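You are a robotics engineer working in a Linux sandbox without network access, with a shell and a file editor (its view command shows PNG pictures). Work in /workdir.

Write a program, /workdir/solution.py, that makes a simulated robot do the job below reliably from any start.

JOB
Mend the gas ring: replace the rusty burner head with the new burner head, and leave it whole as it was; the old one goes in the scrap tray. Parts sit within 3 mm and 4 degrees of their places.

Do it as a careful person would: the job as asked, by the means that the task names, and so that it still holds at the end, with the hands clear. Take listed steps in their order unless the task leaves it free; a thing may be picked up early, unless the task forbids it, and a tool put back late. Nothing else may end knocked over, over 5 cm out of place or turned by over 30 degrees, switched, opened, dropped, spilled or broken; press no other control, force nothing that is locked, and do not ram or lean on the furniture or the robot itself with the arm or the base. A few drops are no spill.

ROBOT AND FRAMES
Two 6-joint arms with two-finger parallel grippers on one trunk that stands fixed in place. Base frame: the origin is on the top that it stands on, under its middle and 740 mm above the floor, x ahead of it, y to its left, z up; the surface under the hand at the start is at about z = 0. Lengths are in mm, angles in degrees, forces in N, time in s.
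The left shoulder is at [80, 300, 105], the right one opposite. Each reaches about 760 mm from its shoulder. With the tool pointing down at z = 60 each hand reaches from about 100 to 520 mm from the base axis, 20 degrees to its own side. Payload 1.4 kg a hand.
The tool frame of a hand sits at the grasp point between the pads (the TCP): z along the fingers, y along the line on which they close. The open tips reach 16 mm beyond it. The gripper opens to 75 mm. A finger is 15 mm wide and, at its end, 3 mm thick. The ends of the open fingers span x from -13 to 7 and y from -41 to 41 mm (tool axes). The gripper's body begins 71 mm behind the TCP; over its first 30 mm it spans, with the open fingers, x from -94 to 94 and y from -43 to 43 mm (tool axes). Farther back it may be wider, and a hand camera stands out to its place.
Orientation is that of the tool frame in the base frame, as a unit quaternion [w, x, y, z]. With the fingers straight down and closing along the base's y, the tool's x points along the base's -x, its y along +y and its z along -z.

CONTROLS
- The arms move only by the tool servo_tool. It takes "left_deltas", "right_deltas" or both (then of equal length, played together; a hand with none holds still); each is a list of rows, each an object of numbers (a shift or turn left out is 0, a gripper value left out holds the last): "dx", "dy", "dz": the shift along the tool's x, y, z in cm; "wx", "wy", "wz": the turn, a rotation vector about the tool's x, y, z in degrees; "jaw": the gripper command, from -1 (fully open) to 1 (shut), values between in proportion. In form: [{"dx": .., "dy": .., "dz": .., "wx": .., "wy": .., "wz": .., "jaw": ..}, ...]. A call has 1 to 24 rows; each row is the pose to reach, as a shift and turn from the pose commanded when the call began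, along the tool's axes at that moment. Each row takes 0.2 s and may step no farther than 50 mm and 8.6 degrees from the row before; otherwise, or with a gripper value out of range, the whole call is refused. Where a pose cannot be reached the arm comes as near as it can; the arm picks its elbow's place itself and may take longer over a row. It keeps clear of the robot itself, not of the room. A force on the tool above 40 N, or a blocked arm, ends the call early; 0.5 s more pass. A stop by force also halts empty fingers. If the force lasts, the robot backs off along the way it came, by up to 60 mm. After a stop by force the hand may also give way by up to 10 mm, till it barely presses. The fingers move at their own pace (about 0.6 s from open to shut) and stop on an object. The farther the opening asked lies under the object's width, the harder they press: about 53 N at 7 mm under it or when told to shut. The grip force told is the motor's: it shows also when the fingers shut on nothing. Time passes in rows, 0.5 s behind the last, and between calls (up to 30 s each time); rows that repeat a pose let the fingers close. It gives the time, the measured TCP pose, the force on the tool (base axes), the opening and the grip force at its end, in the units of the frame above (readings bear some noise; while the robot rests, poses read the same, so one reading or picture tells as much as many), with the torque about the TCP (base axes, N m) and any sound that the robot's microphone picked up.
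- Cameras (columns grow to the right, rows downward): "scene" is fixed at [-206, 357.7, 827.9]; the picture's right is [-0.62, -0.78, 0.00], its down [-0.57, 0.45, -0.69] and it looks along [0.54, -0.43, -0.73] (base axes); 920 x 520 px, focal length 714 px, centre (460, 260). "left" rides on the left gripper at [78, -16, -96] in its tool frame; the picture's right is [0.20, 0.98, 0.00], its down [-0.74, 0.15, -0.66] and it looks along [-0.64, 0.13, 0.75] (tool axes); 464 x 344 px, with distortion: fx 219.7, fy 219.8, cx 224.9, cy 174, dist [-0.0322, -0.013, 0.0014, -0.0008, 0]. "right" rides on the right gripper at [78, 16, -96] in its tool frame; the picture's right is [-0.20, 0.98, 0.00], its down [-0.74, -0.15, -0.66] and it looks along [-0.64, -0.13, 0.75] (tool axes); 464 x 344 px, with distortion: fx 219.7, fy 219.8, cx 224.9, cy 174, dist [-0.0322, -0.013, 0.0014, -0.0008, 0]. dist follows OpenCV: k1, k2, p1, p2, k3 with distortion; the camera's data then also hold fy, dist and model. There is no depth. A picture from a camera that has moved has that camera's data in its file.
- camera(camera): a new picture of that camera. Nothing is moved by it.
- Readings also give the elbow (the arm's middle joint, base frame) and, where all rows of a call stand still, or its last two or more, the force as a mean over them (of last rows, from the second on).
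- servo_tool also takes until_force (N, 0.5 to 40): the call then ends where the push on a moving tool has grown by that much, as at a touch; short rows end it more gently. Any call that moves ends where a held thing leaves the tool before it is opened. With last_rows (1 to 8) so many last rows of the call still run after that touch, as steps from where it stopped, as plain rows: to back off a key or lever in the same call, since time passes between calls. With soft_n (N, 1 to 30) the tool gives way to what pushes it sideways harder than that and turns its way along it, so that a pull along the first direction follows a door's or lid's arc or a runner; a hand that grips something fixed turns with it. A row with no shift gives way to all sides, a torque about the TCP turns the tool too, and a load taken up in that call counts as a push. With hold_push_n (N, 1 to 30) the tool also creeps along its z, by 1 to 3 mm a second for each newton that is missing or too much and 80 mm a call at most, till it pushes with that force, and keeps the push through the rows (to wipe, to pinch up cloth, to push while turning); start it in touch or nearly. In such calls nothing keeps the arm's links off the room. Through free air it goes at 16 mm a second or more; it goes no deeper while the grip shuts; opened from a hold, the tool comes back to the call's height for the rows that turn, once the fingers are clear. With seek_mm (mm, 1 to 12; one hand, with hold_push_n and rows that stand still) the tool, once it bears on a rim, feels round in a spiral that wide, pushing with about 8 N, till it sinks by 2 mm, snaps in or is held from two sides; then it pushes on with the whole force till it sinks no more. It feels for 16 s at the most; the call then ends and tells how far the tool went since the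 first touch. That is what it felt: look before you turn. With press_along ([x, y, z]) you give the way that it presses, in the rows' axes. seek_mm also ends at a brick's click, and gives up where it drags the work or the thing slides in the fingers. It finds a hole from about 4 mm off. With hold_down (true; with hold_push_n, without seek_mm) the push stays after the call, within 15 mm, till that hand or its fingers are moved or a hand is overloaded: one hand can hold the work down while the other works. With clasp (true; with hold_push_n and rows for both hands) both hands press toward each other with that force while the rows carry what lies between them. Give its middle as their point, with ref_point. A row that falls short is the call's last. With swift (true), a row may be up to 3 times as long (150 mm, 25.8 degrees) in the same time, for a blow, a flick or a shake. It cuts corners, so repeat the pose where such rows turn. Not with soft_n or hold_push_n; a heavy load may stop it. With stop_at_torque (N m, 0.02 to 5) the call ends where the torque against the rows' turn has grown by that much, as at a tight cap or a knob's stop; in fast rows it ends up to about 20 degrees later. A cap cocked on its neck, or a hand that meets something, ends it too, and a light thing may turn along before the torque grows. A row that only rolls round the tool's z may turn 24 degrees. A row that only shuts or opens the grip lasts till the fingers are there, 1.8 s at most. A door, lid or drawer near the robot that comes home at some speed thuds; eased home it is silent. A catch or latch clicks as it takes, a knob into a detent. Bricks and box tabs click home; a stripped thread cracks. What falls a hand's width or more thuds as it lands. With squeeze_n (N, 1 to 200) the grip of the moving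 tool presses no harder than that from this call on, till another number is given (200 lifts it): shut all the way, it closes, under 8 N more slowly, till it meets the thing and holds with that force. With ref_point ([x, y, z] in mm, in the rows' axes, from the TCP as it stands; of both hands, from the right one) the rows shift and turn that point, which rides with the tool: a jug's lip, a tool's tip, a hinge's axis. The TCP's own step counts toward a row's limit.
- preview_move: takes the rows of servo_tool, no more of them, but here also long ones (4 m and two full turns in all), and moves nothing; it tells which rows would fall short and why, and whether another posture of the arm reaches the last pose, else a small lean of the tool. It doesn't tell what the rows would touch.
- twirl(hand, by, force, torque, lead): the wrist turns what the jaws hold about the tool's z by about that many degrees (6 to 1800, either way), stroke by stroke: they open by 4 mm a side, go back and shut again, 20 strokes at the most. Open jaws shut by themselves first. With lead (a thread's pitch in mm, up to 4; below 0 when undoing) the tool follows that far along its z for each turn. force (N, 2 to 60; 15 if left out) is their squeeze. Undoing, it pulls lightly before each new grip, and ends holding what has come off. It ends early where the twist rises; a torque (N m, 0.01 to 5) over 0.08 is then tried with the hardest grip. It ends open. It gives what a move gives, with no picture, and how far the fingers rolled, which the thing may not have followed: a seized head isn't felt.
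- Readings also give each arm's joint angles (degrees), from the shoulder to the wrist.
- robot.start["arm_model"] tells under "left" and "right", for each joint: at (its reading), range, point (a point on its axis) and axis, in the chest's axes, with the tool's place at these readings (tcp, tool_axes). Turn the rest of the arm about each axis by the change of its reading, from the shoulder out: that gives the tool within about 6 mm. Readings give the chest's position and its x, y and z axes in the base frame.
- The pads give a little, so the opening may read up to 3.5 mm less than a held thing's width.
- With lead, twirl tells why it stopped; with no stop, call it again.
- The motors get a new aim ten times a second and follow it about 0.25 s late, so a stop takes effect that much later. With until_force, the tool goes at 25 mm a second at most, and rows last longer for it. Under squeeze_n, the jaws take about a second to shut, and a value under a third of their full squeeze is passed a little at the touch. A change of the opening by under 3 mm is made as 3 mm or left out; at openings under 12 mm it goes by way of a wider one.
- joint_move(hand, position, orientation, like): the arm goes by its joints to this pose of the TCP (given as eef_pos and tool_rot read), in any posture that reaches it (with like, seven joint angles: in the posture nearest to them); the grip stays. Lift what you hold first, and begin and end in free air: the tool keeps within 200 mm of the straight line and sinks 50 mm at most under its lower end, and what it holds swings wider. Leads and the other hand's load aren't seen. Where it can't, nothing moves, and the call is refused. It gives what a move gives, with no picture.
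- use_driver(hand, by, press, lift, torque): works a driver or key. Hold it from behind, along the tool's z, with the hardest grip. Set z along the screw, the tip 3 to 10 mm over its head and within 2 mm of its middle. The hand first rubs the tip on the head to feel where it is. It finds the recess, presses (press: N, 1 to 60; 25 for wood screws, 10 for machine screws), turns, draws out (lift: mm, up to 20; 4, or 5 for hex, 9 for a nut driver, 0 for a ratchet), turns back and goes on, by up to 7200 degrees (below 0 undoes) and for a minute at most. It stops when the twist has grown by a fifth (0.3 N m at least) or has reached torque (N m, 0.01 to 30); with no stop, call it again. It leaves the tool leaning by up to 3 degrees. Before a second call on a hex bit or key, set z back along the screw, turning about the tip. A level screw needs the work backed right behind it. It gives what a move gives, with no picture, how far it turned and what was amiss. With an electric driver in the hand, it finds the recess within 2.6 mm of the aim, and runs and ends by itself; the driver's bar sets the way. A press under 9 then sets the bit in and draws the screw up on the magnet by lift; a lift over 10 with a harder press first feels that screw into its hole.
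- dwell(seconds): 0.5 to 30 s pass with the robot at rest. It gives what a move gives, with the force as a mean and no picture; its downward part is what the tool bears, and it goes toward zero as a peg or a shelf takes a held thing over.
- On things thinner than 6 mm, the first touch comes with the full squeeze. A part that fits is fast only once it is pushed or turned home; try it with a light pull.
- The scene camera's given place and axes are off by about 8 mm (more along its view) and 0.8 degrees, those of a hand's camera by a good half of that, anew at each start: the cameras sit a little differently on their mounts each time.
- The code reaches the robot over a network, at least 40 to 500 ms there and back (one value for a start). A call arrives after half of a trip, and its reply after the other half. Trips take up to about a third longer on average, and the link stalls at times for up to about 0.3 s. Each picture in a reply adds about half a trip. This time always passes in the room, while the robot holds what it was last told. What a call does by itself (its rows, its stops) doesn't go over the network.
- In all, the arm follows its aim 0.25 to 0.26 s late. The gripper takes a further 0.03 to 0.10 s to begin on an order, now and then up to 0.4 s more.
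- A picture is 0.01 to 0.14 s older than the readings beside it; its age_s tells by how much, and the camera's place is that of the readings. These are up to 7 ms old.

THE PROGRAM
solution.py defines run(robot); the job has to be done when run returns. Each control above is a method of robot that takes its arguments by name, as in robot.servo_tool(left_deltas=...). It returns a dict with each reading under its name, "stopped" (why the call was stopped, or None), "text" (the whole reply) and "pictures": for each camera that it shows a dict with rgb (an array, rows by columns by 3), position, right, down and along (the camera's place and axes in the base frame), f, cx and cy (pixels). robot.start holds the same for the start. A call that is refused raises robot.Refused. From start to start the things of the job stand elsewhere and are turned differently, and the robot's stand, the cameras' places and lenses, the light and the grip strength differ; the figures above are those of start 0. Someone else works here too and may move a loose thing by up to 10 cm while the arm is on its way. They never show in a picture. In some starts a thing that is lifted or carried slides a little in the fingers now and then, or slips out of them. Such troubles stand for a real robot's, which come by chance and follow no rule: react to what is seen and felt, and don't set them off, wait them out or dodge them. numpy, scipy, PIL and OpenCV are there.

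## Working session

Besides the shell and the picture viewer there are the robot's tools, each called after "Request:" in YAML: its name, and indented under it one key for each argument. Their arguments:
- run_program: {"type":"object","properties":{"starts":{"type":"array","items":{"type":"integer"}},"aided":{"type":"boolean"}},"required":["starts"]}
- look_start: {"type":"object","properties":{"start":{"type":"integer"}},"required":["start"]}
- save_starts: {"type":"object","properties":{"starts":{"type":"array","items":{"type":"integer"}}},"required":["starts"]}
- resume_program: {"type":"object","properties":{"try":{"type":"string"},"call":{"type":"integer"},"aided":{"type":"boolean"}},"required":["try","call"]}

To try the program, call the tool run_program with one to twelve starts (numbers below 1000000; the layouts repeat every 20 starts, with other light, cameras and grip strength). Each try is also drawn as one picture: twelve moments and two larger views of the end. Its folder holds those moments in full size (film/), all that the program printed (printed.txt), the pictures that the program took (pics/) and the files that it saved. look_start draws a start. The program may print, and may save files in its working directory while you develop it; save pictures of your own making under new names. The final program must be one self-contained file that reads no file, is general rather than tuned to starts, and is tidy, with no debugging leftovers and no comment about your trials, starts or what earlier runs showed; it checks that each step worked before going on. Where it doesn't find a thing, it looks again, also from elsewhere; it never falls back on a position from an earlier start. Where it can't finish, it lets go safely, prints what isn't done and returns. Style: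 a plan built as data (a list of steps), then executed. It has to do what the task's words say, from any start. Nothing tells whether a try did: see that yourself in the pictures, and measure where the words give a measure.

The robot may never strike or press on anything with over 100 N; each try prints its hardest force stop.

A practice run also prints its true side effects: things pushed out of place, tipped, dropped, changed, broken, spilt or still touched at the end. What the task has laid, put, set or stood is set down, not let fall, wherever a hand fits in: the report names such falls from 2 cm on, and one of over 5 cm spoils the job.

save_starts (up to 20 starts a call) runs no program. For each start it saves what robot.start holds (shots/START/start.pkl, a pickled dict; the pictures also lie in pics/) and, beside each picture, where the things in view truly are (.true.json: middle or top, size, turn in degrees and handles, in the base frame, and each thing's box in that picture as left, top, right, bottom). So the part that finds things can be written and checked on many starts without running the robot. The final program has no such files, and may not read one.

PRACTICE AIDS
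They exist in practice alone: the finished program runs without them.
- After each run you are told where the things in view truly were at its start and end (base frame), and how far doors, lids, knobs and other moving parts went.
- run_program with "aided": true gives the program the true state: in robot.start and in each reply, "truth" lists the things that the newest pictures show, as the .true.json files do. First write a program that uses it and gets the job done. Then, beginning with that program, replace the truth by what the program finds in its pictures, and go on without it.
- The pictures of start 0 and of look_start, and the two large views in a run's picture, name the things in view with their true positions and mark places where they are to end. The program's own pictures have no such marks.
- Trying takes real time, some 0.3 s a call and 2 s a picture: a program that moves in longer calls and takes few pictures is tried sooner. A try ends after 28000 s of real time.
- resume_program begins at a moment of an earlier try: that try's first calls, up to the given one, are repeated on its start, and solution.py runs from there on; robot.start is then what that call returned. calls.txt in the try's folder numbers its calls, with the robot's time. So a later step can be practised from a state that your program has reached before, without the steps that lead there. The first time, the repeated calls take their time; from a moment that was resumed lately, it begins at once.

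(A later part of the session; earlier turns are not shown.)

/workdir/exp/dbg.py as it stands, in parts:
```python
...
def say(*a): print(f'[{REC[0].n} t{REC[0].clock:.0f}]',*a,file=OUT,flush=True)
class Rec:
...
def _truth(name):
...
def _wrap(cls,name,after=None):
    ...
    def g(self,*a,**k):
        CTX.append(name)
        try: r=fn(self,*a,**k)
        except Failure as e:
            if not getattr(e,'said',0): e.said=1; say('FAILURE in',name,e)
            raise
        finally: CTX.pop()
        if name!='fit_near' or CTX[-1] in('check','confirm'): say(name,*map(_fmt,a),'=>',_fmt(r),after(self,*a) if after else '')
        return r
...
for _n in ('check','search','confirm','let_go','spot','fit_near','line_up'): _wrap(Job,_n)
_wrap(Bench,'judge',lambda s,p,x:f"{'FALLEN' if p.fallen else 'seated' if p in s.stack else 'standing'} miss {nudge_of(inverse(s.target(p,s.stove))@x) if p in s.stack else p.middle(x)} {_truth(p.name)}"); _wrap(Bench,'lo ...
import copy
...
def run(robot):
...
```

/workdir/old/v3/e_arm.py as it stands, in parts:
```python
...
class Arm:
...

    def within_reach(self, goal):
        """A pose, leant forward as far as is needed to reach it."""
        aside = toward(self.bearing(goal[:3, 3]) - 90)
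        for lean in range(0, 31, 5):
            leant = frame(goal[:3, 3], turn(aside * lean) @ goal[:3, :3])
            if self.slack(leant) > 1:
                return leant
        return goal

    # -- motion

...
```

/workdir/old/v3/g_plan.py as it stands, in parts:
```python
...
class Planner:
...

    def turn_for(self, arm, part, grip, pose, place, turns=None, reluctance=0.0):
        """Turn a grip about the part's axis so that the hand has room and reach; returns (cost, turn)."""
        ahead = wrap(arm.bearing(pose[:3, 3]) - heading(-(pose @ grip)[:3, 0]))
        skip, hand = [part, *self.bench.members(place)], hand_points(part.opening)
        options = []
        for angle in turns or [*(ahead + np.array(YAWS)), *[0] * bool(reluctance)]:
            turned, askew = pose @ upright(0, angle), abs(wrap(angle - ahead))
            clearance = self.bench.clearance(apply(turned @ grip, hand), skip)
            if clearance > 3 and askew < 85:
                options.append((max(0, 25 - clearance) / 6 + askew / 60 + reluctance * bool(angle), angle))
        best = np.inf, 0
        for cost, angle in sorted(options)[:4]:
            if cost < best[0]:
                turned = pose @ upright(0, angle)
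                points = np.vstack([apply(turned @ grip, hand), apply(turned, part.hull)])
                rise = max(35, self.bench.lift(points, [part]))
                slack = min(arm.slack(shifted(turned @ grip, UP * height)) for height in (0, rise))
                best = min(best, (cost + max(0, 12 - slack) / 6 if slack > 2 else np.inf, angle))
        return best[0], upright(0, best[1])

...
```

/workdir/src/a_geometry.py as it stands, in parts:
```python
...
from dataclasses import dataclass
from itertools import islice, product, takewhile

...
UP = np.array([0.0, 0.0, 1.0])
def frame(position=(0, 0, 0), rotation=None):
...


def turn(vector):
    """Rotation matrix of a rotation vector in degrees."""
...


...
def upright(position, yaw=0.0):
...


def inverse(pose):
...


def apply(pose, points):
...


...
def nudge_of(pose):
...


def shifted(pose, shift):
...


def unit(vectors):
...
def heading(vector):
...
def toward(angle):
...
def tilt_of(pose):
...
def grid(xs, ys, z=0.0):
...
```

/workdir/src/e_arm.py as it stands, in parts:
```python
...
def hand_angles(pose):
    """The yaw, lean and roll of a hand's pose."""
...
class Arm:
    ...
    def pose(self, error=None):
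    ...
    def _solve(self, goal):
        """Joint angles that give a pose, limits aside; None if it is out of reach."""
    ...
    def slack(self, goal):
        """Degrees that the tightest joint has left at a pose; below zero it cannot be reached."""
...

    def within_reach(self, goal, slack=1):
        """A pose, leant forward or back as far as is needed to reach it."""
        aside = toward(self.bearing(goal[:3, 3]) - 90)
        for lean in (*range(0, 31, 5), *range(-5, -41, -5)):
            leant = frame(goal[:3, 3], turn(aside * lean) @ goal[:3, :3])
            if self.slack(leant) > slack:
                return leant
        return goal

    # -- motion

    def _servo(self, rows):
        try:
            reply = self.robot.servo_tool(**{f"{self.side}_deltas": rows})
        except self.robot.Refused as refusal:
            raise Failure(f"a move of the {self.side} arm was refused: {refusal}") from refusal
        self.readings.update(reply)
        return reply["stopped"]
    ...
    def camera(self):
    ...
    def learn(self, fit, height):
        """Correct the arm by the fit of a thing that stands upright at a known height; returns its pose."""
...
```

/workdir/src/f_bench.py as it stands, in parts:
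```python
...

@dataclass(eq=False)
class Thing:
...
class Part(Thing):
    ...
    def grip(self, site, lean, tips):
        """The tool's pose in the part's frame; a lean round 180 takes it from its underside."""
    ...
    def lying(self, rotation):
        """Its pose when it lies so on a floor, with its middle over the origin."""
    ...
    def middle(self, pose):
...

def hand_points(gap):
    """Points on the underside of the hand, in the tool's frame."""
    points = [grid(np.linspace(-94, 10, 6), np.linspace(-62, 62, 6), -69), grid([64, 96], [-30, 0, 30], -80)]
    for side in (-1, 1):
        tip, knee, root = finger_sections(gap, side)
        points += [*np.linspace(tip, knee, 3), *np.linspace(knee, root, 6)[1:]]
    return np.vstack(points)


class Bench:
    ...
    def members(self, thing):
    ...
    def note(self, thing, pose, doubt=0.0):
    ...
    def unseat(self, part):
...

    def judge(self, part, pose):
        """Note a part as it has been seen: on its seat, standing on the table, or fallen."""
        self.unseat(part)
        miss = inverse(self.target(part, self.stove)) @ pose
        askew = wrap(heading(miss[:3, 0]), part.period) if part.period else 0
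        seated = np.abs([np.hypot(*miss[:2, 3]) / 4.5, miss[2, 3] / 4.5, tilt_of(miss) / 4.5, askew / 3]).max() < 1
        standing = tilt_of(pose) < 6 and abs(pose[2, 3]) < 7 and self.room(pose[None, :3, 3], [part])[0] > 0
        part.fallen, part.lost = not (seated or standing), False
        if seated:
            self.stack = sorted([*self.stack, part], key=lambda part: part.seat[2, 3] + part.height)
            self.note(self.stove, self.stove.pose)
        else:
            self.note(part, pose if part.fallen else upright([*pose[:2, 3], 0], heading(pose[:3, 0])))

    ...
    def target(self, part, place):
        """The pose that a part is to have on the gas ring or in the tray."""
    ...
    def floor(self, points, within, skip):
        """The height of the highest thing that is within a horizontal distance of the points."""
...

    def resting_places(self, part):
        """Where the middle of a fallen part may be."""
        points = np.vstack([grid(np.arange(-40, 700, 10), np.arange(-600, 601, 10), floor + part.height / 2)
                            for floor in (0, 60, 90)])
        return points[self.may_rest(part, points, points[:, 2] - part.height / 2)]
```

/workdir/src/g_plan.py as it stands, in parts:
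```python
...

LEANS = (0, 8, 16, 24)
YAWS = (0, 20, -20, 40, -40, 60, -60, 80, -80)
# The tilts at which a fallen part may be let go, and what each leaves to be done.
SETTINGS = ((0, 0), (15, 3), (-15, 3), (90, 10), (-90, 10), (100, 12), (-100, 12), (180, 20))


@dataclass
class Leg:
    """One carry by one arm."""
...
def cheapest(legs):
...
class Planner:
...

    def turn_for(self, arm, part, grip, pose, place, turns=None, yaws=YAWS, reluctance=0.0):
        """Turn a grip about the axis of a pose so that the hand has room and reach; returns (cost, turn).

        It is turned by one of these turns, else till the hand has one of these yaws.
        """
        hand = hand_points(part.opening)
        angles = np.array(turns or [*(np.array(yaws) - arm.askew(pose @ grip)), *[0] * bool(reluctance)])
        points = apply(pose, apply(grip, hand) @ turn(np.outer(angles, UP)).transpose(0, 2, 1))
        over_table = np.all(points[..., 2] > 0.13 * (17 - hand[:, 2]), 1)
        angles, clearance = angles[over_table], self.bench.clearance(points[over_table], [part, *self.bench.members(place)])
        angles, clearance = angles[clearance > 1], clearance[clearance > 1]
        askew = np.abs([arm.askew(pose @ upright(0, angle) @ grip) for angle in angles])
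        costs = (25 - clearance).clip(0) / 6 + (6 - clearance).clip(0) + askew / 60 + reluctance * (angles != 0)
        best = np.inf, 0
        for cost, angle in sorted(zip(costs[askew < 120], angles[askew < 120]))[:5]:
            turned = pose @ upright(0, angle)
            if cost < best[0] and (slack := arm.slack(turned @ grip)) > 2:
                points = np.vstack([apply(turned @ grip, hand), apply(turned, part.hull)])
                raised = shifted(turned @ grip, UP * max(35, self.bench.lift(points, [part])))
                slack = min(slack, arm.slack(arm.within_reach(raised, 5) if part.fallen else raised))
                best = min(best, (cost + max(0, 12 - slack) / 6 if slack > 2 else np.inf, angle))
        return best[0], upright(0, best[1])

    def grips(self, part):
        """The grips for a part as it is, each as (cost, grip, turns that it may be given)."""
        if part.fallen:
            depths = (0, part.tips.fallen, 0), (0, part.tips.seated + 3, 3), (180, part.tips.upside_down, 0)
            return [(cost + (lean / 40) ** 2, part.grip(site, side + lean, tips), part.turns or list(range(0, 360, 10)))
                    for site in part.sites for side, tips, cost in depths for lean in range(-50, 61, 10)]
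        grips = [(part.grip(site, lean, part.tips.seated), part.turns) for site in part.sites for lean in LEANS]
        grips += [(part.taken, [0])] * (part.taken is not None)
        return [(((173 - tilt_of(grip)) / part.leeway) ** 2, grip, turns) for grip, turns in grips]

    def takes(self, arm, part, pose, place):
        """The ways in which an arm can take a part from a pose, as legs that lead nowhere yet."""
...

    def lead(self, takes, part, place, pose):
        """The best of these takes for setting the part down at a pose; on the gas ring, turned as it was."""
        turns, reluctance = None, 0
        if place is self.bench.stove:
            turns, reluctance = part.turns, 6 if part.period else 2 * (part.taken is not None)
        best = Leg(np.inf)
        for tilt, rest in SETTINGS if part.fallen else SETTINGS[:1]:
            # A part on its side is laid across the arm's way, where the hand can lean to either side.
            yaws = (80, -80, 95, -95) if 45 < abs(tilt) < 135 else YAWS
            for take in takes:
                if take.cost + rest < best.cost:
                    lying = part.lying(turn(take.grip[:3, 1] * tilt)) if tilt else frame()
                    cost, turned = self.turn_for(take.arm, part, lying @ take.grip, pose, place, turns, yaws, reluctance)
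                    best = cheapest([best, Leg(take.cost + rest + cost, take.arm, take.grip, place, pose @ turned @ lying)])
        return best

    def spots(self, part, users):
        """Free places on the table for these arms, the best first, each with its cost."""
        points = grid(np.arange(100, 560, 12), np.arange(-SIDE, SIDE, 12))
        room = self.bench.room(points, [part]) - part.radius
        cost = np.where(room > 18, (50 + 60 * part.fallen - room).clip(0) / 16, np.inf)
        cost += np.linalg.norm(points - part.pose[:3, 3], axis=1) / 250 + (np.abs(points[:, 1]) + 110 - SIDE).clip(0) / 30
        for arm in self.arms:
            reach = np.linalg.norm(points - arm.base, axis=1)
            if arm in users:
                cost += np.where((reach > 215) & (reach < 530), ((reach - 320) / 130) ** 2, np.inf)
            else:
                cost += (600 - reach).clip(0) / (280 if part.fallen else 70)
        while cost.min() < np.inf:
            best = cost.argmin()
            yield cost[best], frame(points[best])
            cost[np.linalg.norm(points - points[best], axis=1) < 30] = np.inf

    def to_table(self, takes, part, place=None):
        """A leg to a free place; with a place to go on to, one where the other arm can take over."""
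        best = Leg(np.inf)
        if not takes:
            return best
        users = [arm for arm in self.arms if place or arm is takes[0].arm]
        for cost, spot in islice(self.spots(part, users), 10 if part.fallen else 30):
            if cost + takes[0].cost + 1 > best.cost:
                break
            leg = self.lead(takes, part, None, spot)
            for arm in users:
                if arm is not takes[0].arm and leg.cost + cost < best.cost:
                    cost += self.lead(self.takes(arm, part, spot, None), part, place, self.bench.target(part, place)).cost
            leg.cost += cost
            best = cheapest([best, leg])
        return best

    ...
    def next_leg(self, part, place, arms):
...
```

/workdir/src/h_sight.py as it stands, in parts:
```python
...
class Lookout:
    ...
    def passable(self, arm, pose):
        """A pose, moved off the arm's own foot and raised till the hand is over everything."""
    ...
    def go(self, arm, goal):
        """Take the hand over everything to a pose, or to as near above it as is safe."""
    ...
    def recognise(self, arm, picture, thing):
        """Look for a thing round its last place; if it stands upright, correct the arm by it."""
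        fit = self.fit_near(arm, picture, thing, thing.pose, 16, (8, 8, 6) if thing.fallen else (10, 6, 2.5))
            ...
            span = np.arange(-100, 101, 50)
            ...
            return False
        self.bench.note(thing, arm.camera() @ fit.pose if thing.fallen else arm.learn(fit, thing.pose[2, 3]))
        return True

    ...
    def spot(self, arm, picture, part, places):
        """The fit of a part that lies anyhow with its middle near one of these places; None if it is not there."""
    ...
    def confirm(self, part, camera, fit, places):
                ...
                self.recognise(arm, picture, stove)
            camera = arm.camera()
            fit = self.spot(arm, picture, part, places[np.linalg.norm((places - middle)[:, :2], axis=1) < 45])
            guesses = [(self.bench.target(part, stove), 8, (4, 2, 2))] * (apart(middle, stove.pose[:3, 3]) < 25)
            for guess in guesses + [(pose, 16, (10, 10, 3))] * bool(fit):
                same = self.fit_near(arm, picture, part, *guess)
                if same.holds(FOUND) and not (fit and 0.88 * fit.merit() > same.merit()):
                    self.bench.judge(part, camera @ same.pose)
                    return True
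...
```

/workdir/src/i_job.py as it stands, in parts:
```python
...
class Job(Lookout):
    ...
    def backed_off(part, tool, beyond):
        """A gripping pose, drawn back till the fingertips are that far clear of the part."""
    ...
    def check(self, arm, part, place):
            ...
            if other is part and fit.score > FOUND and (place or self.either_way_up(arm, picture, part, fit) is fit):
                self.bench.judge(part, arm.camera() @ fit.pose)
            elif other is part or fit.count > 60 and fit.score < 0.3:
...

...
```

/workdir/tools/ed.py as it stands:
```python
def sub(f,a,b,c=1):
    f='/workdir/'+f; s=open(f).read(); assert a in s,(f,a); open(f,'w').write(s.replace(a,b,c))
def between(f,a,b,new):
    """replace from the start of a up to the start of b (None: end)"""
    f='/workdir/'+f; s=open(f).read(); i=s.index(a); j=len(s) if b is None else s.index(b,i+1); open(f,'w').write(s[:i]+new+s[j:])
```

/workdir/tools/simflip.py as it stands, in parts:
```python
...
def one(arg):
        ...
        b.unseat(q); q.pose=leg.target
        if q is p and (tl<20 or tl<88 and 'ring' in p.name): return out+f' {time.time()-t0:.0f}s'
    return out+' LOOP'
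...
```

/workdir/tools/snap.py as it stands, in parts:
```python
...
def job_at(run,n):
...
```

```bash
cd /workdir && export OMP_NUM_THREADS=1 OPENBLAS_NUM_THREADS=1 && cat > /tmp/t.py <<'E'
import sys; sys.path.insert(0,'/workdir/tools')
from snap import *
job,L=job_at('015_start38',141); b=job.bench; p=b.things['flame ring']; arm=job.arms[1]
for i in range(140,146): print(i,L[i][1].get('right_joint angles'),len(L[i][1]['_args'].get('right_deltas',[])))
leg=job.planner.next_leg(p,None,job.arms); print(arm.error)
def mv(*g,pace=0):
    for x in g[::max(1,len(g)//8)]+g[-1:]: print(x[:3,3],hand_angles(x),round(arm.slack(x),1),arm._solve(x))
    print('--')
arm.move=mv
try: job.go(arm,job.passable(arm,job.backed_off(p,p.pose@leg.grip,30)))
except Failure: pass
E
python /tmp/t.py
```

```text
140 None 0
141 [12.7, 17.2, 0.0, 124.2, 80.4, 123.1, -34.7] 2
142 [13.8, 11.8, 0.0, 121.7, 86.5, 124.4, -31.2] 3
143 [-12.1, 9.9, 0.0, 109.0, 87.6, 112.6, -3.7] 24
144 [-15.0, 10.4, 0.0, 107.8, 87.8, 110.6, -3.5] 24
145 [-15.2, 10.7, 0.0, 107.6, 87.8, 110.5, -2.5] 1
[ 0.  -0.1 -0.1 -0.8  2.5 -0.3  0.1 -0.1  0.5  0.7 -0.2 -0.1]
[ 225.5 -383.5  114.5] [ 55.9 -51.4  -7.2] 1.3 [ 13.8  10.6 122.4  85.4 127.8 -32. ]
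[ 225.5 -383.5  114.5] [ 55.9 -51.4  -7.2] 1.3 [ 13.8  10.6 122.4  85.4 127.8 -32. ]
--
[ 225.5 -383.5  114.5] [ 55.9 -51.4  -7.2] 1.3 [ 13.8  10.6 122.4  85.4 127.8 -32. ]
[ 225.5 -383.5  114.5] [ 55.9 -51.4  -7.2] 1.3 [ 13.8  10.6 122.4  85.4 127.8 -32. ]
--
[ 225.5 -383.5  114.5] [ 55.9 -51.4  -7.2] 1.3 [ 13.8  10.6 122.4  85.4 127.8 -32. ]
[ 225.5 -383.5  114.5] [ 55.9 -51.4  -7.2] 1.3 [ 13.8  10.6 122.4  85.4 127.8 -32. ]
--
[ 236.4 -385.7  114.9] [ 54.  -50.7 -10.1] 2.3 [ 13.1  11.4 120.7  84.4 129.1 -32.3]
[ 247.4 -387.9  115.8] [ 57.9 -50.9  -5.2] 1.0 [ 11.6  13.8 117.3  85.6 128.5 -35.6]
[ 258.3 -390.1  116.8] [ 55.7 -50.5  -8.2] 1.7 [ 10.9  14.8 115.4  84.9 129.7 -35.6]
[ 269.2 -392.3  117.7] [ 53.4 -50.1 -11.2] 2.2 [ 10.4  15.9 113.3  84.3 131.  -35.4]
[ 280.2 -394.5  117.7] [ 51.  -49.7 -14.2] 3.0 [  9.8  17.3 111.4  83.5 132.2 -35.1]
[ 280.2 -394.5  117.7] [ 51.  -49.7 -14.2] 3.0 [  9.8  17.3 111.4  83.5 132.2 -35.1]
--
```

```bash
cd /workdir && python - <<'E'
import sys; sys.path.insert(0,'tools')
from ed import *
between('src/e_arm.py','    def within_reach(','    # -- motion','''    def within_reach(self, goal):
        """A pose, leant forward or back as far as is needed to reach it with ease."""
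        aside = toward(self.bearing(goal[:3, 3]) - 90)
        for lean in (0, 2, 4, 7, *range(10, 36, 5), *range(-5, -41, -5)):
            leant = frame(goal[:3, 3], turn(aside * lean) @ goal[:3, :3])
            if self.slack(leant) > 4:
                return leant
        return goal

''')
between('src/g_plan.py','LEANS = ','@dataclass','''LEANS = (0, 8, 16, 24)
YAWS = np.arange(-80, 81, 20)
SPINS = list(range(0, 360, 10))
# The tilts at which a fallen part may be let go, and the cost of what each leaves to be done.
SETTINGS = ((0, 0), (15, 3), (90, 10), (100, 14), (180, 22))


''')
sub('src/g_plan.py','turns=None, yaws=YAWS, reluctance=0.0','turns=None, reluctance=0')
sub('src/g_plan.py','It is turned by one of these turns, else till the hand has one of these yaws.','It is turned by one of these turns, else freely.')
sub('src/g_plan.py','np.array(yaws) - arm','YAWS - arm')
sub('src/g_plan.py','arm.within_reach(raised, 5)','arm.within_reach(raised)')
between('src/g_plan.py','            depths = (0, part','        grips = [(part.grip(site, lean, part.tips.seated)','''            depths = ((0, part.tips.fallen, 0), (0, part.tips.seated + 3, 3),
                      (180, part.tips.upside_down, 0), (180, part.tips.upside_down - 4, 3))
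            return [(cost + (lean / 40) ** 2, part.grip(site, side + lean, tips), part.turns or SPINS)
                    for site in part.sites for side, tips, cost in depths for lean in range(-50, 61, 10)]
''')
between('src/g_plan.py','    def lead(','    def spots(','''    def lead(self, takes, part, place, pose):
        """The best of these takes for setting the part down at a pose; on the gas ring, rather turned as it was."""
        turns, reluctance = SPINS if part.fallen else None, 0
        if place is self.bench.stove:
            turns, reluctance = part.turns, 6 if part.period else 2 * (part.taken is not None)
        best = Leg(np.inf)
        for take in takes:
            if take.cost < best.cost:
                cost, turned = self.turn_for(take.arm, part, take.grip, pose, place, turns, reluctance)
                best = cheapest([best, Leg(take.cost + cost, take.arm, take.grip, place, pose @ turned)])
        return best

    def lay(self, takes, part, spot):
        """The best leg that leaves a fallen part at a spot: upright, or so that the next leg can turn it further."""
        best, bearing = Leg(np.inf), takes[0].arm.bearing(spot[:3, 3])
        for tilt, rest in SETTINGS:
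            for side in (90, -90) if tilt % 180 else (0,):    # across the arm's way, the hand can lean either way
                if takes[0].cost + rest < best.cost:
                    pose = spot @ upright(0, bearing + side) @ part.lying(turn([0, tilt, 0]))
                    leg = self.lead(takes, part, None, pose)
                    leg.cost += rest + (self.sequel(part, pose) if tilt > 45 and leg.cost + rest < best.cost else 0)
                    best = cheapest([best, leg])
        return best

    def sequel(self, part, pose):
        """The cost of taking a part from a pose with a hand that leans far enough to turn it by a quarter."""
        leans, tips = ((140, 220), part.tips.upside_down) if tilt_of(pose) > 135 else ((-50, 50), part.tips.fallen)
        return min(16, *(self.turn_for(arm, part, part.grip(site, lean, tips), pose, None, part.turns or SPINS)[0]
                         for arm in self.arms for site in part.sites for lean in leans))

''')
sub('src/g_plan.py','leg = self.lead(takes, part, None, spot)','leg = self.lay(takes, part, spot) if part.fallen else self.lead(takes, part, None, spot)')
sub('src/g_plan.py','10 if part.fallen else 30','16 if part.fallen else 30')
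sub('src/g_plan.py',"< 30] = np.inf","< 30 + 15 * part.fallen] = np.inf")
sub('src/f_bench.py','''    def resting_places(''','''    def at_rest(self, part, pose, eye):
        """A part's pose as seen from eye, moved along the line of sight onto the floor that it nearly touches."""
        points, sight = apply(pose, part.hull), unit(part.middle(pose) - eye)
        gap = (points[:, 2] - self.floor(points, -3, [part])).min()
        return shifted(pose, sight * gap / -sight[2]) if abs(gap) < 9 and sight[2] < -0.5 else pose

    def resting_places(''')
sub('src/h_sight.py','''        self.bench.note(thing, arm.camera() @ fit.pose if thing.fallen else arm.learn(fit, thing.pose[2, 3]))
''','''        camera = arm.camera()
        self.bench.note(thing, self.bench.at_rest(thing, camera @ fit.pose, camera[:3, 3]) if thing.fallen
                        else arm.learn(fit, thing.pose[2, 3]))
''')
sub('src/h_sight.py','''                    self.bench.judge(part, camera @ same.pose)''','''                    self.bench.judge(part, camera, same.pose)''')
sub('src/i_job.py','self.bench.judge(part, arm.camera() @ fit.pose)','self.bench.judge(part, arm.camera(), fit.pose)')
sub('src/f_bench.py','''    def judge(self, part, pose):
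        """Note a part as it has been seen: on its seat, standing on the table, or fallen."""
        self.unseat(part)
''','''    def judge(self, part, camera, seen):
        """Note a part as a camera has seen it: on its seat, standing on the table, or fallen."""
        self.unseat(part)
        pose = camera @ seen
''')
sub('src/f_bench.py','''            self.note(part, pose if part.fallen else upright([*pose[:2, 3], 0], heading(pose[:3, 0])))''','''            pose = self.at_rest(part, pose, camera[:3, 3])
            self.note(part, pose if part.fallen else upright([*pose[:2, 3], 0], heading(pose[:3, 0])))''')
sub('exp/dbg.py',"lambda s,p,x:f\"{'FALLEN' if p.fallen else 'seated' if p in s.stack else 'standing'} miss {nudge_of(inverse(s.target(p,s.stove))@x) if p in s.stack else p.middle(x)} {_truth(p.name)}\")","lambda s,p,c,x:f\"{'FALLEN' if p.fallen else 'seated' if p in s.stack else 'standing'} {nudge_of(inverse(s.target(p,s.stove))@c@x) if p in s.stack else p.middle(p.pose)} tilt {tilt_of(c@x):.0f} {_truth(p.name)}\")")
sub('exp/dbg.py',"say(name,*map(_fmt,a),","say(name,*map(_fmt,a[:1] if name in('judge','confirm') else a),")
sub('tools/simflip.py'," or tl<88 and 'ring' in p.name","")
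E
export OMP_NUM_THREADS=1 OPENBLAS_NUM_THREADS=1; time python tools/simflip.py 0 20 '(1,2,6,5)'
```

```text
 0  cap1 (435,327,0) |L 29 t180 l10/10 (556,407) |L 25 t180 l20/20 (556,407) |L 25 t180 l20/20 (556,407) |L 25 t180 l20/20 (556,407) |L 25 t180 l20/20 (556,407) |L 25 t180 l20/20 (556,407) |L 25 t180 l20/20 (556,407) LOOP
 1 ring2 (323,185,62) |R 22 t90 l60/73 (256,-421) |R 6 t0 l50/40 (256,-421) 33s
 2  cap6 (205,315,0) |L 29 t180 l0/0 (148,-97) |R 23 t180 l0/0 (172,-109) |R 23 t180 l0/0 (280,-133) |R 23 t180 l0/0 (292,-133) |R 23 t180 l0/0 (292,-133) |R 23 t180 l0/0 (292,-133) |R 23 t180 l0/0 (292,-133) LOOP
 3 ring5 (521,416,0) |L 22 t100 l30/81 (556,395) |L 12 t15 l44/45 (556,443) 25s
 4  cap1 (426,398,0) |L 26 t180 l10/10 (520,455) |L 25 t180 l20/20 (520,455) |L 25 t180 l20/20 (520,455) |L 25 t180 l20/20 (520,455) |L 25 t180 l20/20 (520,455) |L 25 t180 l20/20 (520,455) |L 25 t180 l20/20 (520,455) LOOP
 5 ring2 (269,-237,0) |R 17 t90 l40/50 (220,-145) |R 7 t0 l50/40 (220,-145) 29s
 6  cap6 (267,243,58) |L 24 t90 l50/41 (244,-121) |R 7 t15 l44/35 (244,-169) 18s
 7 ring5 (237,405,0) |L 21 t90 l40/51 (172,-109) |R 6 t0 l61/40 (196,-121) 29s
 8  cap1 (343,-203,0) |R 23 t180 l0/0 (316,-433) |R 22 t180 l0/0 (316,-433) |R 22 t180 l0/0 (316,-433) |R 22 t180 l0/0 (316,-433) |R 22 t180 l0/0 (316,-433) |R 22 t180 l0/0 (316,-433) |R 22 t180 l0/0 (316,-433) LOOP
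 9 ring2 (433,232,0) |L 25 t100 l20/81 (556,395) |L 12 t15 l44/47 (556,443) 29s
10  cap6 (238,367,0) |L 28 t180 l0/0 (148,-97) |R 23 t180 l0/0 (256,-157) |R 23 t180 l0/0 (256,-157) |R 23 t180 l0/0 (256,-157) |R 23 t180 l0/0 (256,-157) |R 23 t180 l0/0 (256,-157) |R 23 t180 l0/0 (256,-157) LOOP
11 ring5 (401,-145,0) |R 15 t90 l40/50 (256,-205) |R 6 t0 l50/40 (256,-205) 30s
12  cap1 (276,383,0) |L 33 t180 l10/10 (196,-13) |R 23 t180 l0/0 (208,-25) |R 23 t180 l0/0 (208,-25) |R 23 t180 l0/0 (208,-25) |R 23 t180 l0/0 (208,-25) |R 23 t180 l0/0 (208,-25) |R 23 t180 l0/0 (208,-25) LOOP
13 ring2 (183,424,0) |L 25 t100 l20/81 (124,-109) |L 11 t0 l85/40 (160,-145) 33s
14  cap6 (301,202,62) |R 25 t90 l50/40 (280,-337) |R 9 t15 l36/45 (268,-433) 16s
15 ring5 (173,435,0) |L 25 t90 l40/84 (160,-145) |R 8 t15 l41/44 (328,-397) 32s
16  cap1 (421,299,0) |L 28 t180 l10/10 (124,-109) |R 24 t180 l0/0 (328,-409) |R 22 t180 l0/0 (340,-421) |R 22 t180 l0/0 (340,-421) |R 22 t180 l0/0 (340,-421) |R 22 t180 l0/0 (340,-421) |R 22 t180 l0/0 (340,-421) LOOP
17 ring2 (193,412,0) |L 25 t90 l40/66 (304,-169) |R 5 t0 l71/30 (268,-421) 32s
18  cap6 (256,183,0) |L 29 t180 l10/10 (340,455) |L 24 t180 l20/20 (340,455) |L 24 t180 l20/20 (340,455) |L 24 t180 l20/20 (340,455) |L 24 t180 l20/20 (340,455) |L 24 t180 l20/20 (340,455) |L 24 t180 l20/20 (340,455) LOOP
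19 ring5 (190,478,0) |L 20 t90 l40/51 (172,-73) |R 5 t0 l67/30 (172,-85) 27s
real	6m2.934s
user	11m38.696s
sys	0m0.248s
```

```bash
cd /workdir && python - <<'E'
import sys; sys.path.insert(0,'tools')
from ed import *
sub('src/g_plan.py','((0, 0), (15, 3), (90, 10), (100, 14), (180, 22))','((0, 0), (15, 3), (90, 16), (100, 19), (180, 40))')
sub('src/f_bench.py','''def hand_points(gap):
    """Points on the underside of the hand, in the tool's frame."""
    points = [grid(np.linspace(-94, 10, 6), np.linspace(-62, 62, 6), -69), grid([64, 96], [-30, 0, 30], -80)]
''','''@cache
def hand_points(gap):
    """Points on the underside of the hand and its wrist, in the tool's frame."""
    points = [grid(np.linspace(-94, 10, 6), np.linspace(-62, 62, 6), -69), grid([64, 96], [-30, 0, 30], -80),
              *(grid([-40, 40], [0], z) for z in (-130, -180))]
''')
sub('src/a_geometry.py','from itertools','from functools import cache\nfrom itertools')
between('src/g_plan.py','        points = apply(pose, apply(grip, hand)','        costs = (25','''        spins = turn(np.outer(angles, UP)).transpose(0, 2, 1)
        points, leans = apply(pose, apply(grip, hand) @ spins), grip[:3, 2] @ spins @ pose[2, :3]
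        over_table = np.all(points[..., 2] > 0.13 * (17 - hand[:, 2]).clip(0, 100), 1) & (leans < -toward(61)[0])
        if not over_table.any():
            return np.inf, None
        angles, clearance = angles[over_table], self.bench.clearance(points[over_table], [part, *self.bench.members(place)])
        angles, clearance = angles[clearance > 1], clearance[clearance > 1]
        askew = np.abs([arm.askew(pose @ upright(0, angle) @ grip) for angle in angles])
''')
sub('src/g_plan.py','return np.inf, None','return np.inf, frame()')
E
export OMP_NUM_THREADS=1 OPENBLAS_NUM_THREADS=1; cat > /tmp/t.py <<'E'
import sys; sys.path.insert(0,'/workdir/tools'); sys.argv=['x']
from simflip import *
import cProfile,pstats
cProfile.run('print(one((5,2)))','/tmp/prof'); pstats.Stats('/tmp/prof').sort_stats('cumtime').print_stats(14)
E
python /tmp/t.py | cut -c1-130 | grep -v '^$'
```

```text
 5 ring2 (269,-237,0) |R 23 t90 l40/50 (220,-145) |R 7 t0 l50/40 (220,-145) 27s
Sun Jan  3 09:01:32 2027    /tmp/prof
         26445298 function calls (26445278 primitive calls) in 26.741 seconds
   Ordered by: cumulative time
   List reduced from 296 to 14 due to restriction <14>
   ncalls  tottime  percall  cumtime  percall filename:lineno(function)
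        1    0.000    0.000   26.747   26.747 {built-in method builtins.exec}
        1    0.001    0.001   26.747   26.747 <string>:1(<module>)
        1    0.000    0.000   26.746   26.746 /workdir/tools/simflip.py:3(one)
     5820    0.388    0.000   26.541    0.005 /workdir/src/g_plan.py:30(turn_for)
        5    0.000    0.000   23.289    4.658 /workdir/src/g_plan.py:155(next_leg)
     7046    0.065    0.000   22.031    0.003 /workdir/src/e_arm.py:98(slack)
     7046    1.468    0.000   21.819    0.003 /workdir/src/e_arm.py:80(_solve)
        5    0.000    0.000   19.434    3.887 /workdir/src/g_plan.py:139(best_leg)
       10    0.000    0.000   19.434    1.943 /workdir/src/g_plan.py:122(to_table)
       40    0.003    0.000   19.191    0.480 /workdir/src/g_plan.py:87(lay)
      252    0.023    0.000   13.761    0.055 /workdir/src/g_plan.py:75(lead)
    84765    3.518    0.000   11.640    0.000 /workdir/src/e_arm.py:66(_chain)
        7    0.000    0.000    7.269    1.038 /workdir/src/g_plan.py:152(all_takes)
       14    0.005    0.000    7.269    0.519 /workdir/src/g_plan.py:67(takes)
```

```bash
cd /workdir && wc -l src/*.py && ls tools exp
```

```text
   90 src/a_geometry.py
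  108 src/b_shapes.py
   80 src/c_parts.py
  233 src/d_fit.py
  197 src/e_arm.py
  229 src/f_bench.py
  169 src/g_plan.py
  278 src/h_sight.py
  237 src/i_job.py
 1621 total
exp:
base.py
dbg.py
e1.py
e11.py
e2.py
e3.py
e9.py
flip.py
inj.py
s1.py
x.py

tools:
cal2.py
cal2a.py
cal3.py
cal_fingers.py
cal_head.py
cal_stove.py
common.py
det.py
det2.py
det3.py
drops.py
ed.py
eng.py
ev.sh
kin.py
lg.sh
mk.sh
mkres.py
mont.py
pickz.py
pm.py
showfit.py
simflip.py
simplan.py
snap.py
spot.py
top.py
```

```bash
cd /workdir && cat src/a_geometry.py src/b_shapes.py src/c_parts.py
```

```text
from collections import Counter, namedtuple
from dataclasses import dataclass
from functools import cache
from itertools import islice, product, takewhile

import cv2
import numpy as np
from scipy.spatial.transform import Rotation

# ---------------------------------------------------------------- geometry

UP = np.array([0.0, 0.0, 1.0])


def frame(position=(0, 0, 0), rotation=None):
    pose = np.eye(4)
    pose[:3, 3] = position
    if rotation is not None:
        pose[:3, :3] = rotation
    return pose


def turn(vector):
    """Rotation matrix of a rotation vector in degrees."""
    return Rotation.from_rotvec(vector, degrees=True).as_matrix()


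def turn_of(rotation):
    return Rotation.from_matrix(rotation).as_rotvec(degrees=True)


def upright(position, yaw=0.0):
    return frame(position, turn(UP * yaw))


def inverse(pose):
    return frame(-pose[:3, :3].T @ pose[:3, 3], pose[:3, :3].T)


def apply(pose, points):
    return np.asarray(points, float) @ pose[:3, :3].T + pose[:3, 3]


def nudge(step):
    """Pose of a six-vector: shift in mm, then turn in degrees."""
    return frame(step[:3], turn(step[3:]))


def nudge_of(pose):
    return np.r_[pose[:3, 3], turn_of(pose[:3, :3])]


def shifted(pose, shift):
    return frame(pose[:3, 3] + shift, pose[:3, :3])


def unit(vectors):
    vectors = np.asarray(vectors, float)
    return vectors / np.maximum(np.linalg.norm(vectors, axis=-1, keepdims=True), 1e-9)


def heading(vector):
    return float(np.degrees(np.arctan2(vector[1], vector[0])))


def toward(angle):
    return np.array([np.cos(np.radians(angle)), np.sin(np.radians(angle)), 0.0])


def wrap(angle, period=360.0):
    return (angle + period / 2) % period - period / 2


def tilt_of(pose):
    return float(np.degrees(np.arccos(np.clip(pose[2, 2], -1, 1))))


def apart(a, b):
    """Horizontal distance of two points."""
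    return float(np.hypot(a[0] - b[0], a[1] - b[1]))


def grid(xs, ys, z=0.0):
    x, y = np.meshgrid(xs, ys, indexing="ij")
    return np.c_[x.ravel(), y.ravel(), np.full(x.size, z)]


def circle(radius, count, z=0.0):
    angle = np.arange(count) * 2 * np.pi / count
    return np.c_[radius * np.cos(angle), radius * np.sin(angle), np.full(count, z)]


# ---------------------------------------------------------------- shapes

# Colour channels as weights of red, green and blue; the last three are blind to the tan of a table.
BRIGHTNESS, WARMTH, GOLDNESS, REDNESS, BLUENESS = range(5)
CHANNELS = np.array([[1 / 3, 1 / 3, 1 / 3], [1, 1, -2], [0.44, 0.48, -1.23], [1.32, -1.44, 0], [-0.8, 0, 0.8]], np.float32)
# How an edge shows: (channel, sign of the step going outward; 0 for either sign).
DARK, PALE, ANY = (BRIGHTNESS, 1), (BRIGHTNESS, -1), (BRIGHTNESS, 0)
GREY, BRASS, RUST, BLUE = (WARMTH, 1), (GOLDNESS, -1), (REDNESS, -1), (BLUENESS, -1)
EDGE = np.dtype([("point", float, 3), ("tangent", float, 3), ("faces", float, (2, 3)),
                 ("channel", int), ("sign", int), ("outline", bool)])


class Shape:
    """A rigid thing: sample points on its edges, and the solids that hide what lies behind."""

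    def __init__(self):
        self.edges, self.corners = np.zeros(0, EDGE), np.zeros((0, 3))
        self.lathes, self.blocks = [], []

    def _edge(self, points, tangents, faces, look, outline):
        edges = np.zeros(len(points), EDGE)
        edges["point"], edges["tangent"], edges["outline"] = points, tangents, outline
        edges["faces"][:, 0], edges["faces"][:, 1] = faces
        edges["channel"], edges["sign"] = look
        self.edges = np.concatenate([self.edges, edges])

    def lathe(self, profile, outlines, creases=(), dark=False):
        """Add a solid of revolution; its (r, z) corners run counter-clockwise.

        Outlines count only where they bound the solid in the picture, creases only inside it.
        """
        profile = np.array(profile, float)
        low, high, reach = profile[:, 1].min(), profile[:, 1].max(), profile[:, 0].max()
        inside = np.zeros((int(4 * (high - low)) + 2, int(4 * reach) + 3), np.uint8)
        cv2.fillPoly(inside, [np.round(4 * (profile - [0, low])).astype(np.int32)], 1)
        self.lathes.append((inside.astype(bool), low, high, reach, dark))
        self.corners = np.vstack([self.corners, *(circle(radius, 24, height) for radius, height in profile)])
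        sides = unit(np.roll(profile, -1, 0) - profile)
        for outline, looks in ((True, outlines), (False, dict.fromkeys(creases, ANY))):
            for index, look in looks.items():
                radius, height = profile[index]
                radial = circle(1, 40 if radius < 15 else 64 if radius < 30 else 96 if radius < 60 else 144)
                faces = [radial * dz - UP * dr for dr, dz in (sides[index - 1], sides[index])]
                self._edge(radial * radius + UP * height, np.cross(UP, radial), faces, look, outline)
        return self

    def block(self, first, second, look=None, counts=(0, 0, 0), trim=0.0):
        """Add the convex solid between two quadrilaterals.

        counts: samples on each side of the first, of the second, and between them; trim: rounded corners.
        """
        corners = np.array([*first, *second], float)
        self.corners = np.vstack([self.corners, corners])
        quads = [(0, 1, 2, 3), (4, 5, 6, 7)] + [(i, (i + 1) % 4, (i + 1) % 4 + 4, i + 4) for i in range(4)]
        middles = np.array([corners[list(q)].mean(0) for q in quads])
        normals = unit([np.cross(corners[c] - corners[a], corners[d] - corners[b]) for a, b, c, d in quads])
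        normals *= np.sign(np.sum(normals * (middles - corners.mean(0)), 1))[:, None]
        self.blocks.append((normals, np.sum(normals * middles, 1), look == DARK))
        for i in range(4):
            j = (i + 1) % 4
            lines = ((i, j, 0, i + 2), (i + 4, j + 4, 1, i + 2), (i, i + 4, i + 2, (i - 1) % 4 + 2))
            for count, (a, b, *faces) in zip(counts, lines):
                if count:
                    along = unit(corners[b] - corners[a])
                    points = np.linspace(corners[a] + trim * along, corners[b] - trim * along, 2 * count + 1)[1::2]
                    self._edge(points, along, normals[faces], look, True)
        return self

    def meets(self, starts, rays):
        """How far rays go till they meet the thing: its other solids (first row) and its dark ones (second row)."""
        first = np.full((2, len(starts)), np.inf)
        for normals, offsets, dark in self.blocks:
            room, rate = offsets - starts @ normals.T, rays @ normals.T
            when = room / np.where(np.abs(rate) < 1e-9, 1e-9, rate)
            enter = np.where(rate < 0, when, 0).max(1).clip(0)
            enter[enter >= np.where(rate >= 0, when, np.inf).min(1)] = np.inf
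            first[int(dark)] = np.minimum(first[int(dark)], enter)
        for inside, low, high, reach, dark in self.lathes:
            rise = np.where(np.abs(rays[:, 2]) < 1e-3, 1e-3, rays[:, 2])
            ends = np.sort((np.array([low, high]) - starts[:, 2:]) / rise[:, None], 1)
            level = np.maximum(np.linalg.norm(rays[:, :2], axis=1, keepdims=True), 1e-3)
            nearest = -np.sum(starts[:, :2] * rays[:, :2], 1, keepdims=True) / level ** 2
            ends = np.clip(ends, nearest - reach / level, nearest + reach / level).clip(0)
            steps = ends[:, :1] + (ends[:, 1:] - ends[:, :1]) * np.linspace(0.01, 0.99, 30)
            path = starts[:, None] + steps[..., None] * rays[:, None]
            row = np.round(4 * (path[..., 2] - low)).astype(int).clip(0, inside.shape[0] - 1)
            column = np.round(4 * np.hypot(path[..., 0], path[..., 1])).astype(int).clip(0, inside.shape[1] - 1)
            met = inside[row, column] & (ends[:, 1:] > ends[:, :1])
            first[int(dark)] = np.minimum(first[int(dark)], np.where(met, steps, np.inf).min(1))
        return first


def rectangle(x0, x1, y0, y1, z):
    return np.array([[x0, y0, z], [x1, y0, z], [x1, y1, z], [x0, y1, z]], float)


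def joined(members):
    """One shape out of (shape, height) pairs on a common axis."""
    whole = Shape()
    for shape, height in members:
        edges = shape.edges.copy()
        edges["point"] += UP * height
        whole.edges = np.concatenate([whole.edges, edges])
        whole.blocks += [(normals, offsets + normals[:, 2] * height, dark) for normals, offsets, dark in shape.blocks]
        whole.lathes += [(inside, low + height, high + height, *rest) for inside, low, high, *rest in shape.lathes]
    return whole


# ---------------------------------------------------------------- how the things are made
# Each has its origin on its axis, at the height of its underside.

def make_support():
    shape = Shape().lathe([(80, 0), (90, 0), (90, 7), (80, 7)], {1: DARK, 2: DARK}, dark=True)
    for angle in (45, 135, 225, 315):
        spin = turn(UP * angle).T
        inner, outer = ([(r, -2.2, 49), (r, 2.2, 49), (r, 2.2, 62), (r, -2.2, 62)] @ spin for r in (31.4, 94.9))
        shape.block(inner, outer, DARK, (3, 3, 18))
        foot, top = (rectangle(83.8, 94.9, -2.2, 2.2, z) @ spin for z in (7, 49))
        shape.block(foot, top, DARK, (0, 0, 12))
    return shape


def make_stove():
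    shape = Shape().block(*(rectangle(-120, 120, -109.6, 109.6, z) for z in (6, 57.3)), PALE, (0, 40, 0), 8)
    drip_tray = [(0, 58), (100, 58), (100, 62), (79, 62), (77, 70), (75.6, 70), (72.8, 62), (0, 62)]
    shape.lathe(drip_tray, {1: ANY, 2: ANY}, (5, 6))
    return shape.lathe([(8.9, 62), (11.5, 62), (11.5, 78), (8.9, 78)], {3: ANY}, (3,))


def make_head(look):
    profile = [(12.8, 0), (26, 0), (26, 21), (36, 21), (36, 24), (24, 24), (24, 31), (22, 33), (14.4, 33), (12.8, 31.4)]
    return Shape().lathe(profile, {0: ANY, 1: look, 3: look, 4: look, 9: ANY}, (0, 1, 2, 6, 7, 9), dark=True)


def make_ring():
    profile = [(26.2, 0), (40, 0), (40, 8), (37.1, 15), (25, 15)]
    return Shape().lathe(profile, dict.fromkeys(range(5), BRASS), (0, 1, 4))


def make_cap():
    profile = [(0, 0), (10.4, 0), (11.9, 1.7), (11.9, 7), (19, 7), (19, 18.4), (0, 22)]
    return Shape().lathe(profile, {1: DARK, 4: DARK, 5: DARK}, (2, 3, 4, 5), dark=True)


def make_tray():
    shape = Shape().block(*(rectangle(-65, 65, -65, 65, z) for z in (0, 32)), BLUE, (36, 24, 0), 12)
    points = shape.edges["point"]
    shape.edges = shape.edges[(points[:, 2] > 0) | (np.abs(points[:, :2]).min(1) > 36)]    # not where a label may be
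    return shape


def make_leaflet():
    """A board that leans back along +y, with its origin in the middle of its foot."""
    front = np.array([[-210, 0, 0], [210, 0, 0], [210, 150, 265], [-210, 150, 265]], float)
    return Shape().block(front, front + [0, 3, -1], PALE, (40, 40, 0))


def make_fingers(gap):
    """The fingertips as the hand's camera sees them, in the tool's frame."""
    def section(side, z, thickness, back_z):
        front, back = (side * (gap / 2 - 0.28 + 0.048 * (16 - v)) for v in (z, back_z))
        x, out = -3.8 - 0.887 * (16 - back_z), side * thickness
        return [(x, back, back_z), (6, front, z), (6, front + out, z), (x, back + out, back_z)]

    shape = Shape()
    for side in (-1, 1):
        knee = section(side, -10.7, 6.58, -10.7)
        shape.block(section(side, 16, 3.04, 14.5), knee, DARK, (3, 0, 10))
        shape.block(knee, section(side, -28.8, 13.2, -28.8), DARK, (0, 0, 18))
    return shape


def finger_sections(gap, side):
    """Cross-sections of a hull round one finger, from its tip to its root."""
    inner = side * (gap / 2 - 1.2)
    return [rectangle(-5 - 0.887 * (16 - z), 7, inner, inner + side * thickness, z)
            for z, thickness in ((17, 5), (-10, 10), (-66, 30))]


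def make_hand(gap):
    """A hull round the fingers and the gripper's body, for what they hide."""
    shape = Shape().block(rectangle(-60, 22, -90, 90, -62), rectangle(-60, 22, -90, 90, -100))
    for side in (-1, 1):
        tip, knee, root = finger_sections(gap, side)
        shape.block(tip, knee).block(knee, root)
    return shape
```

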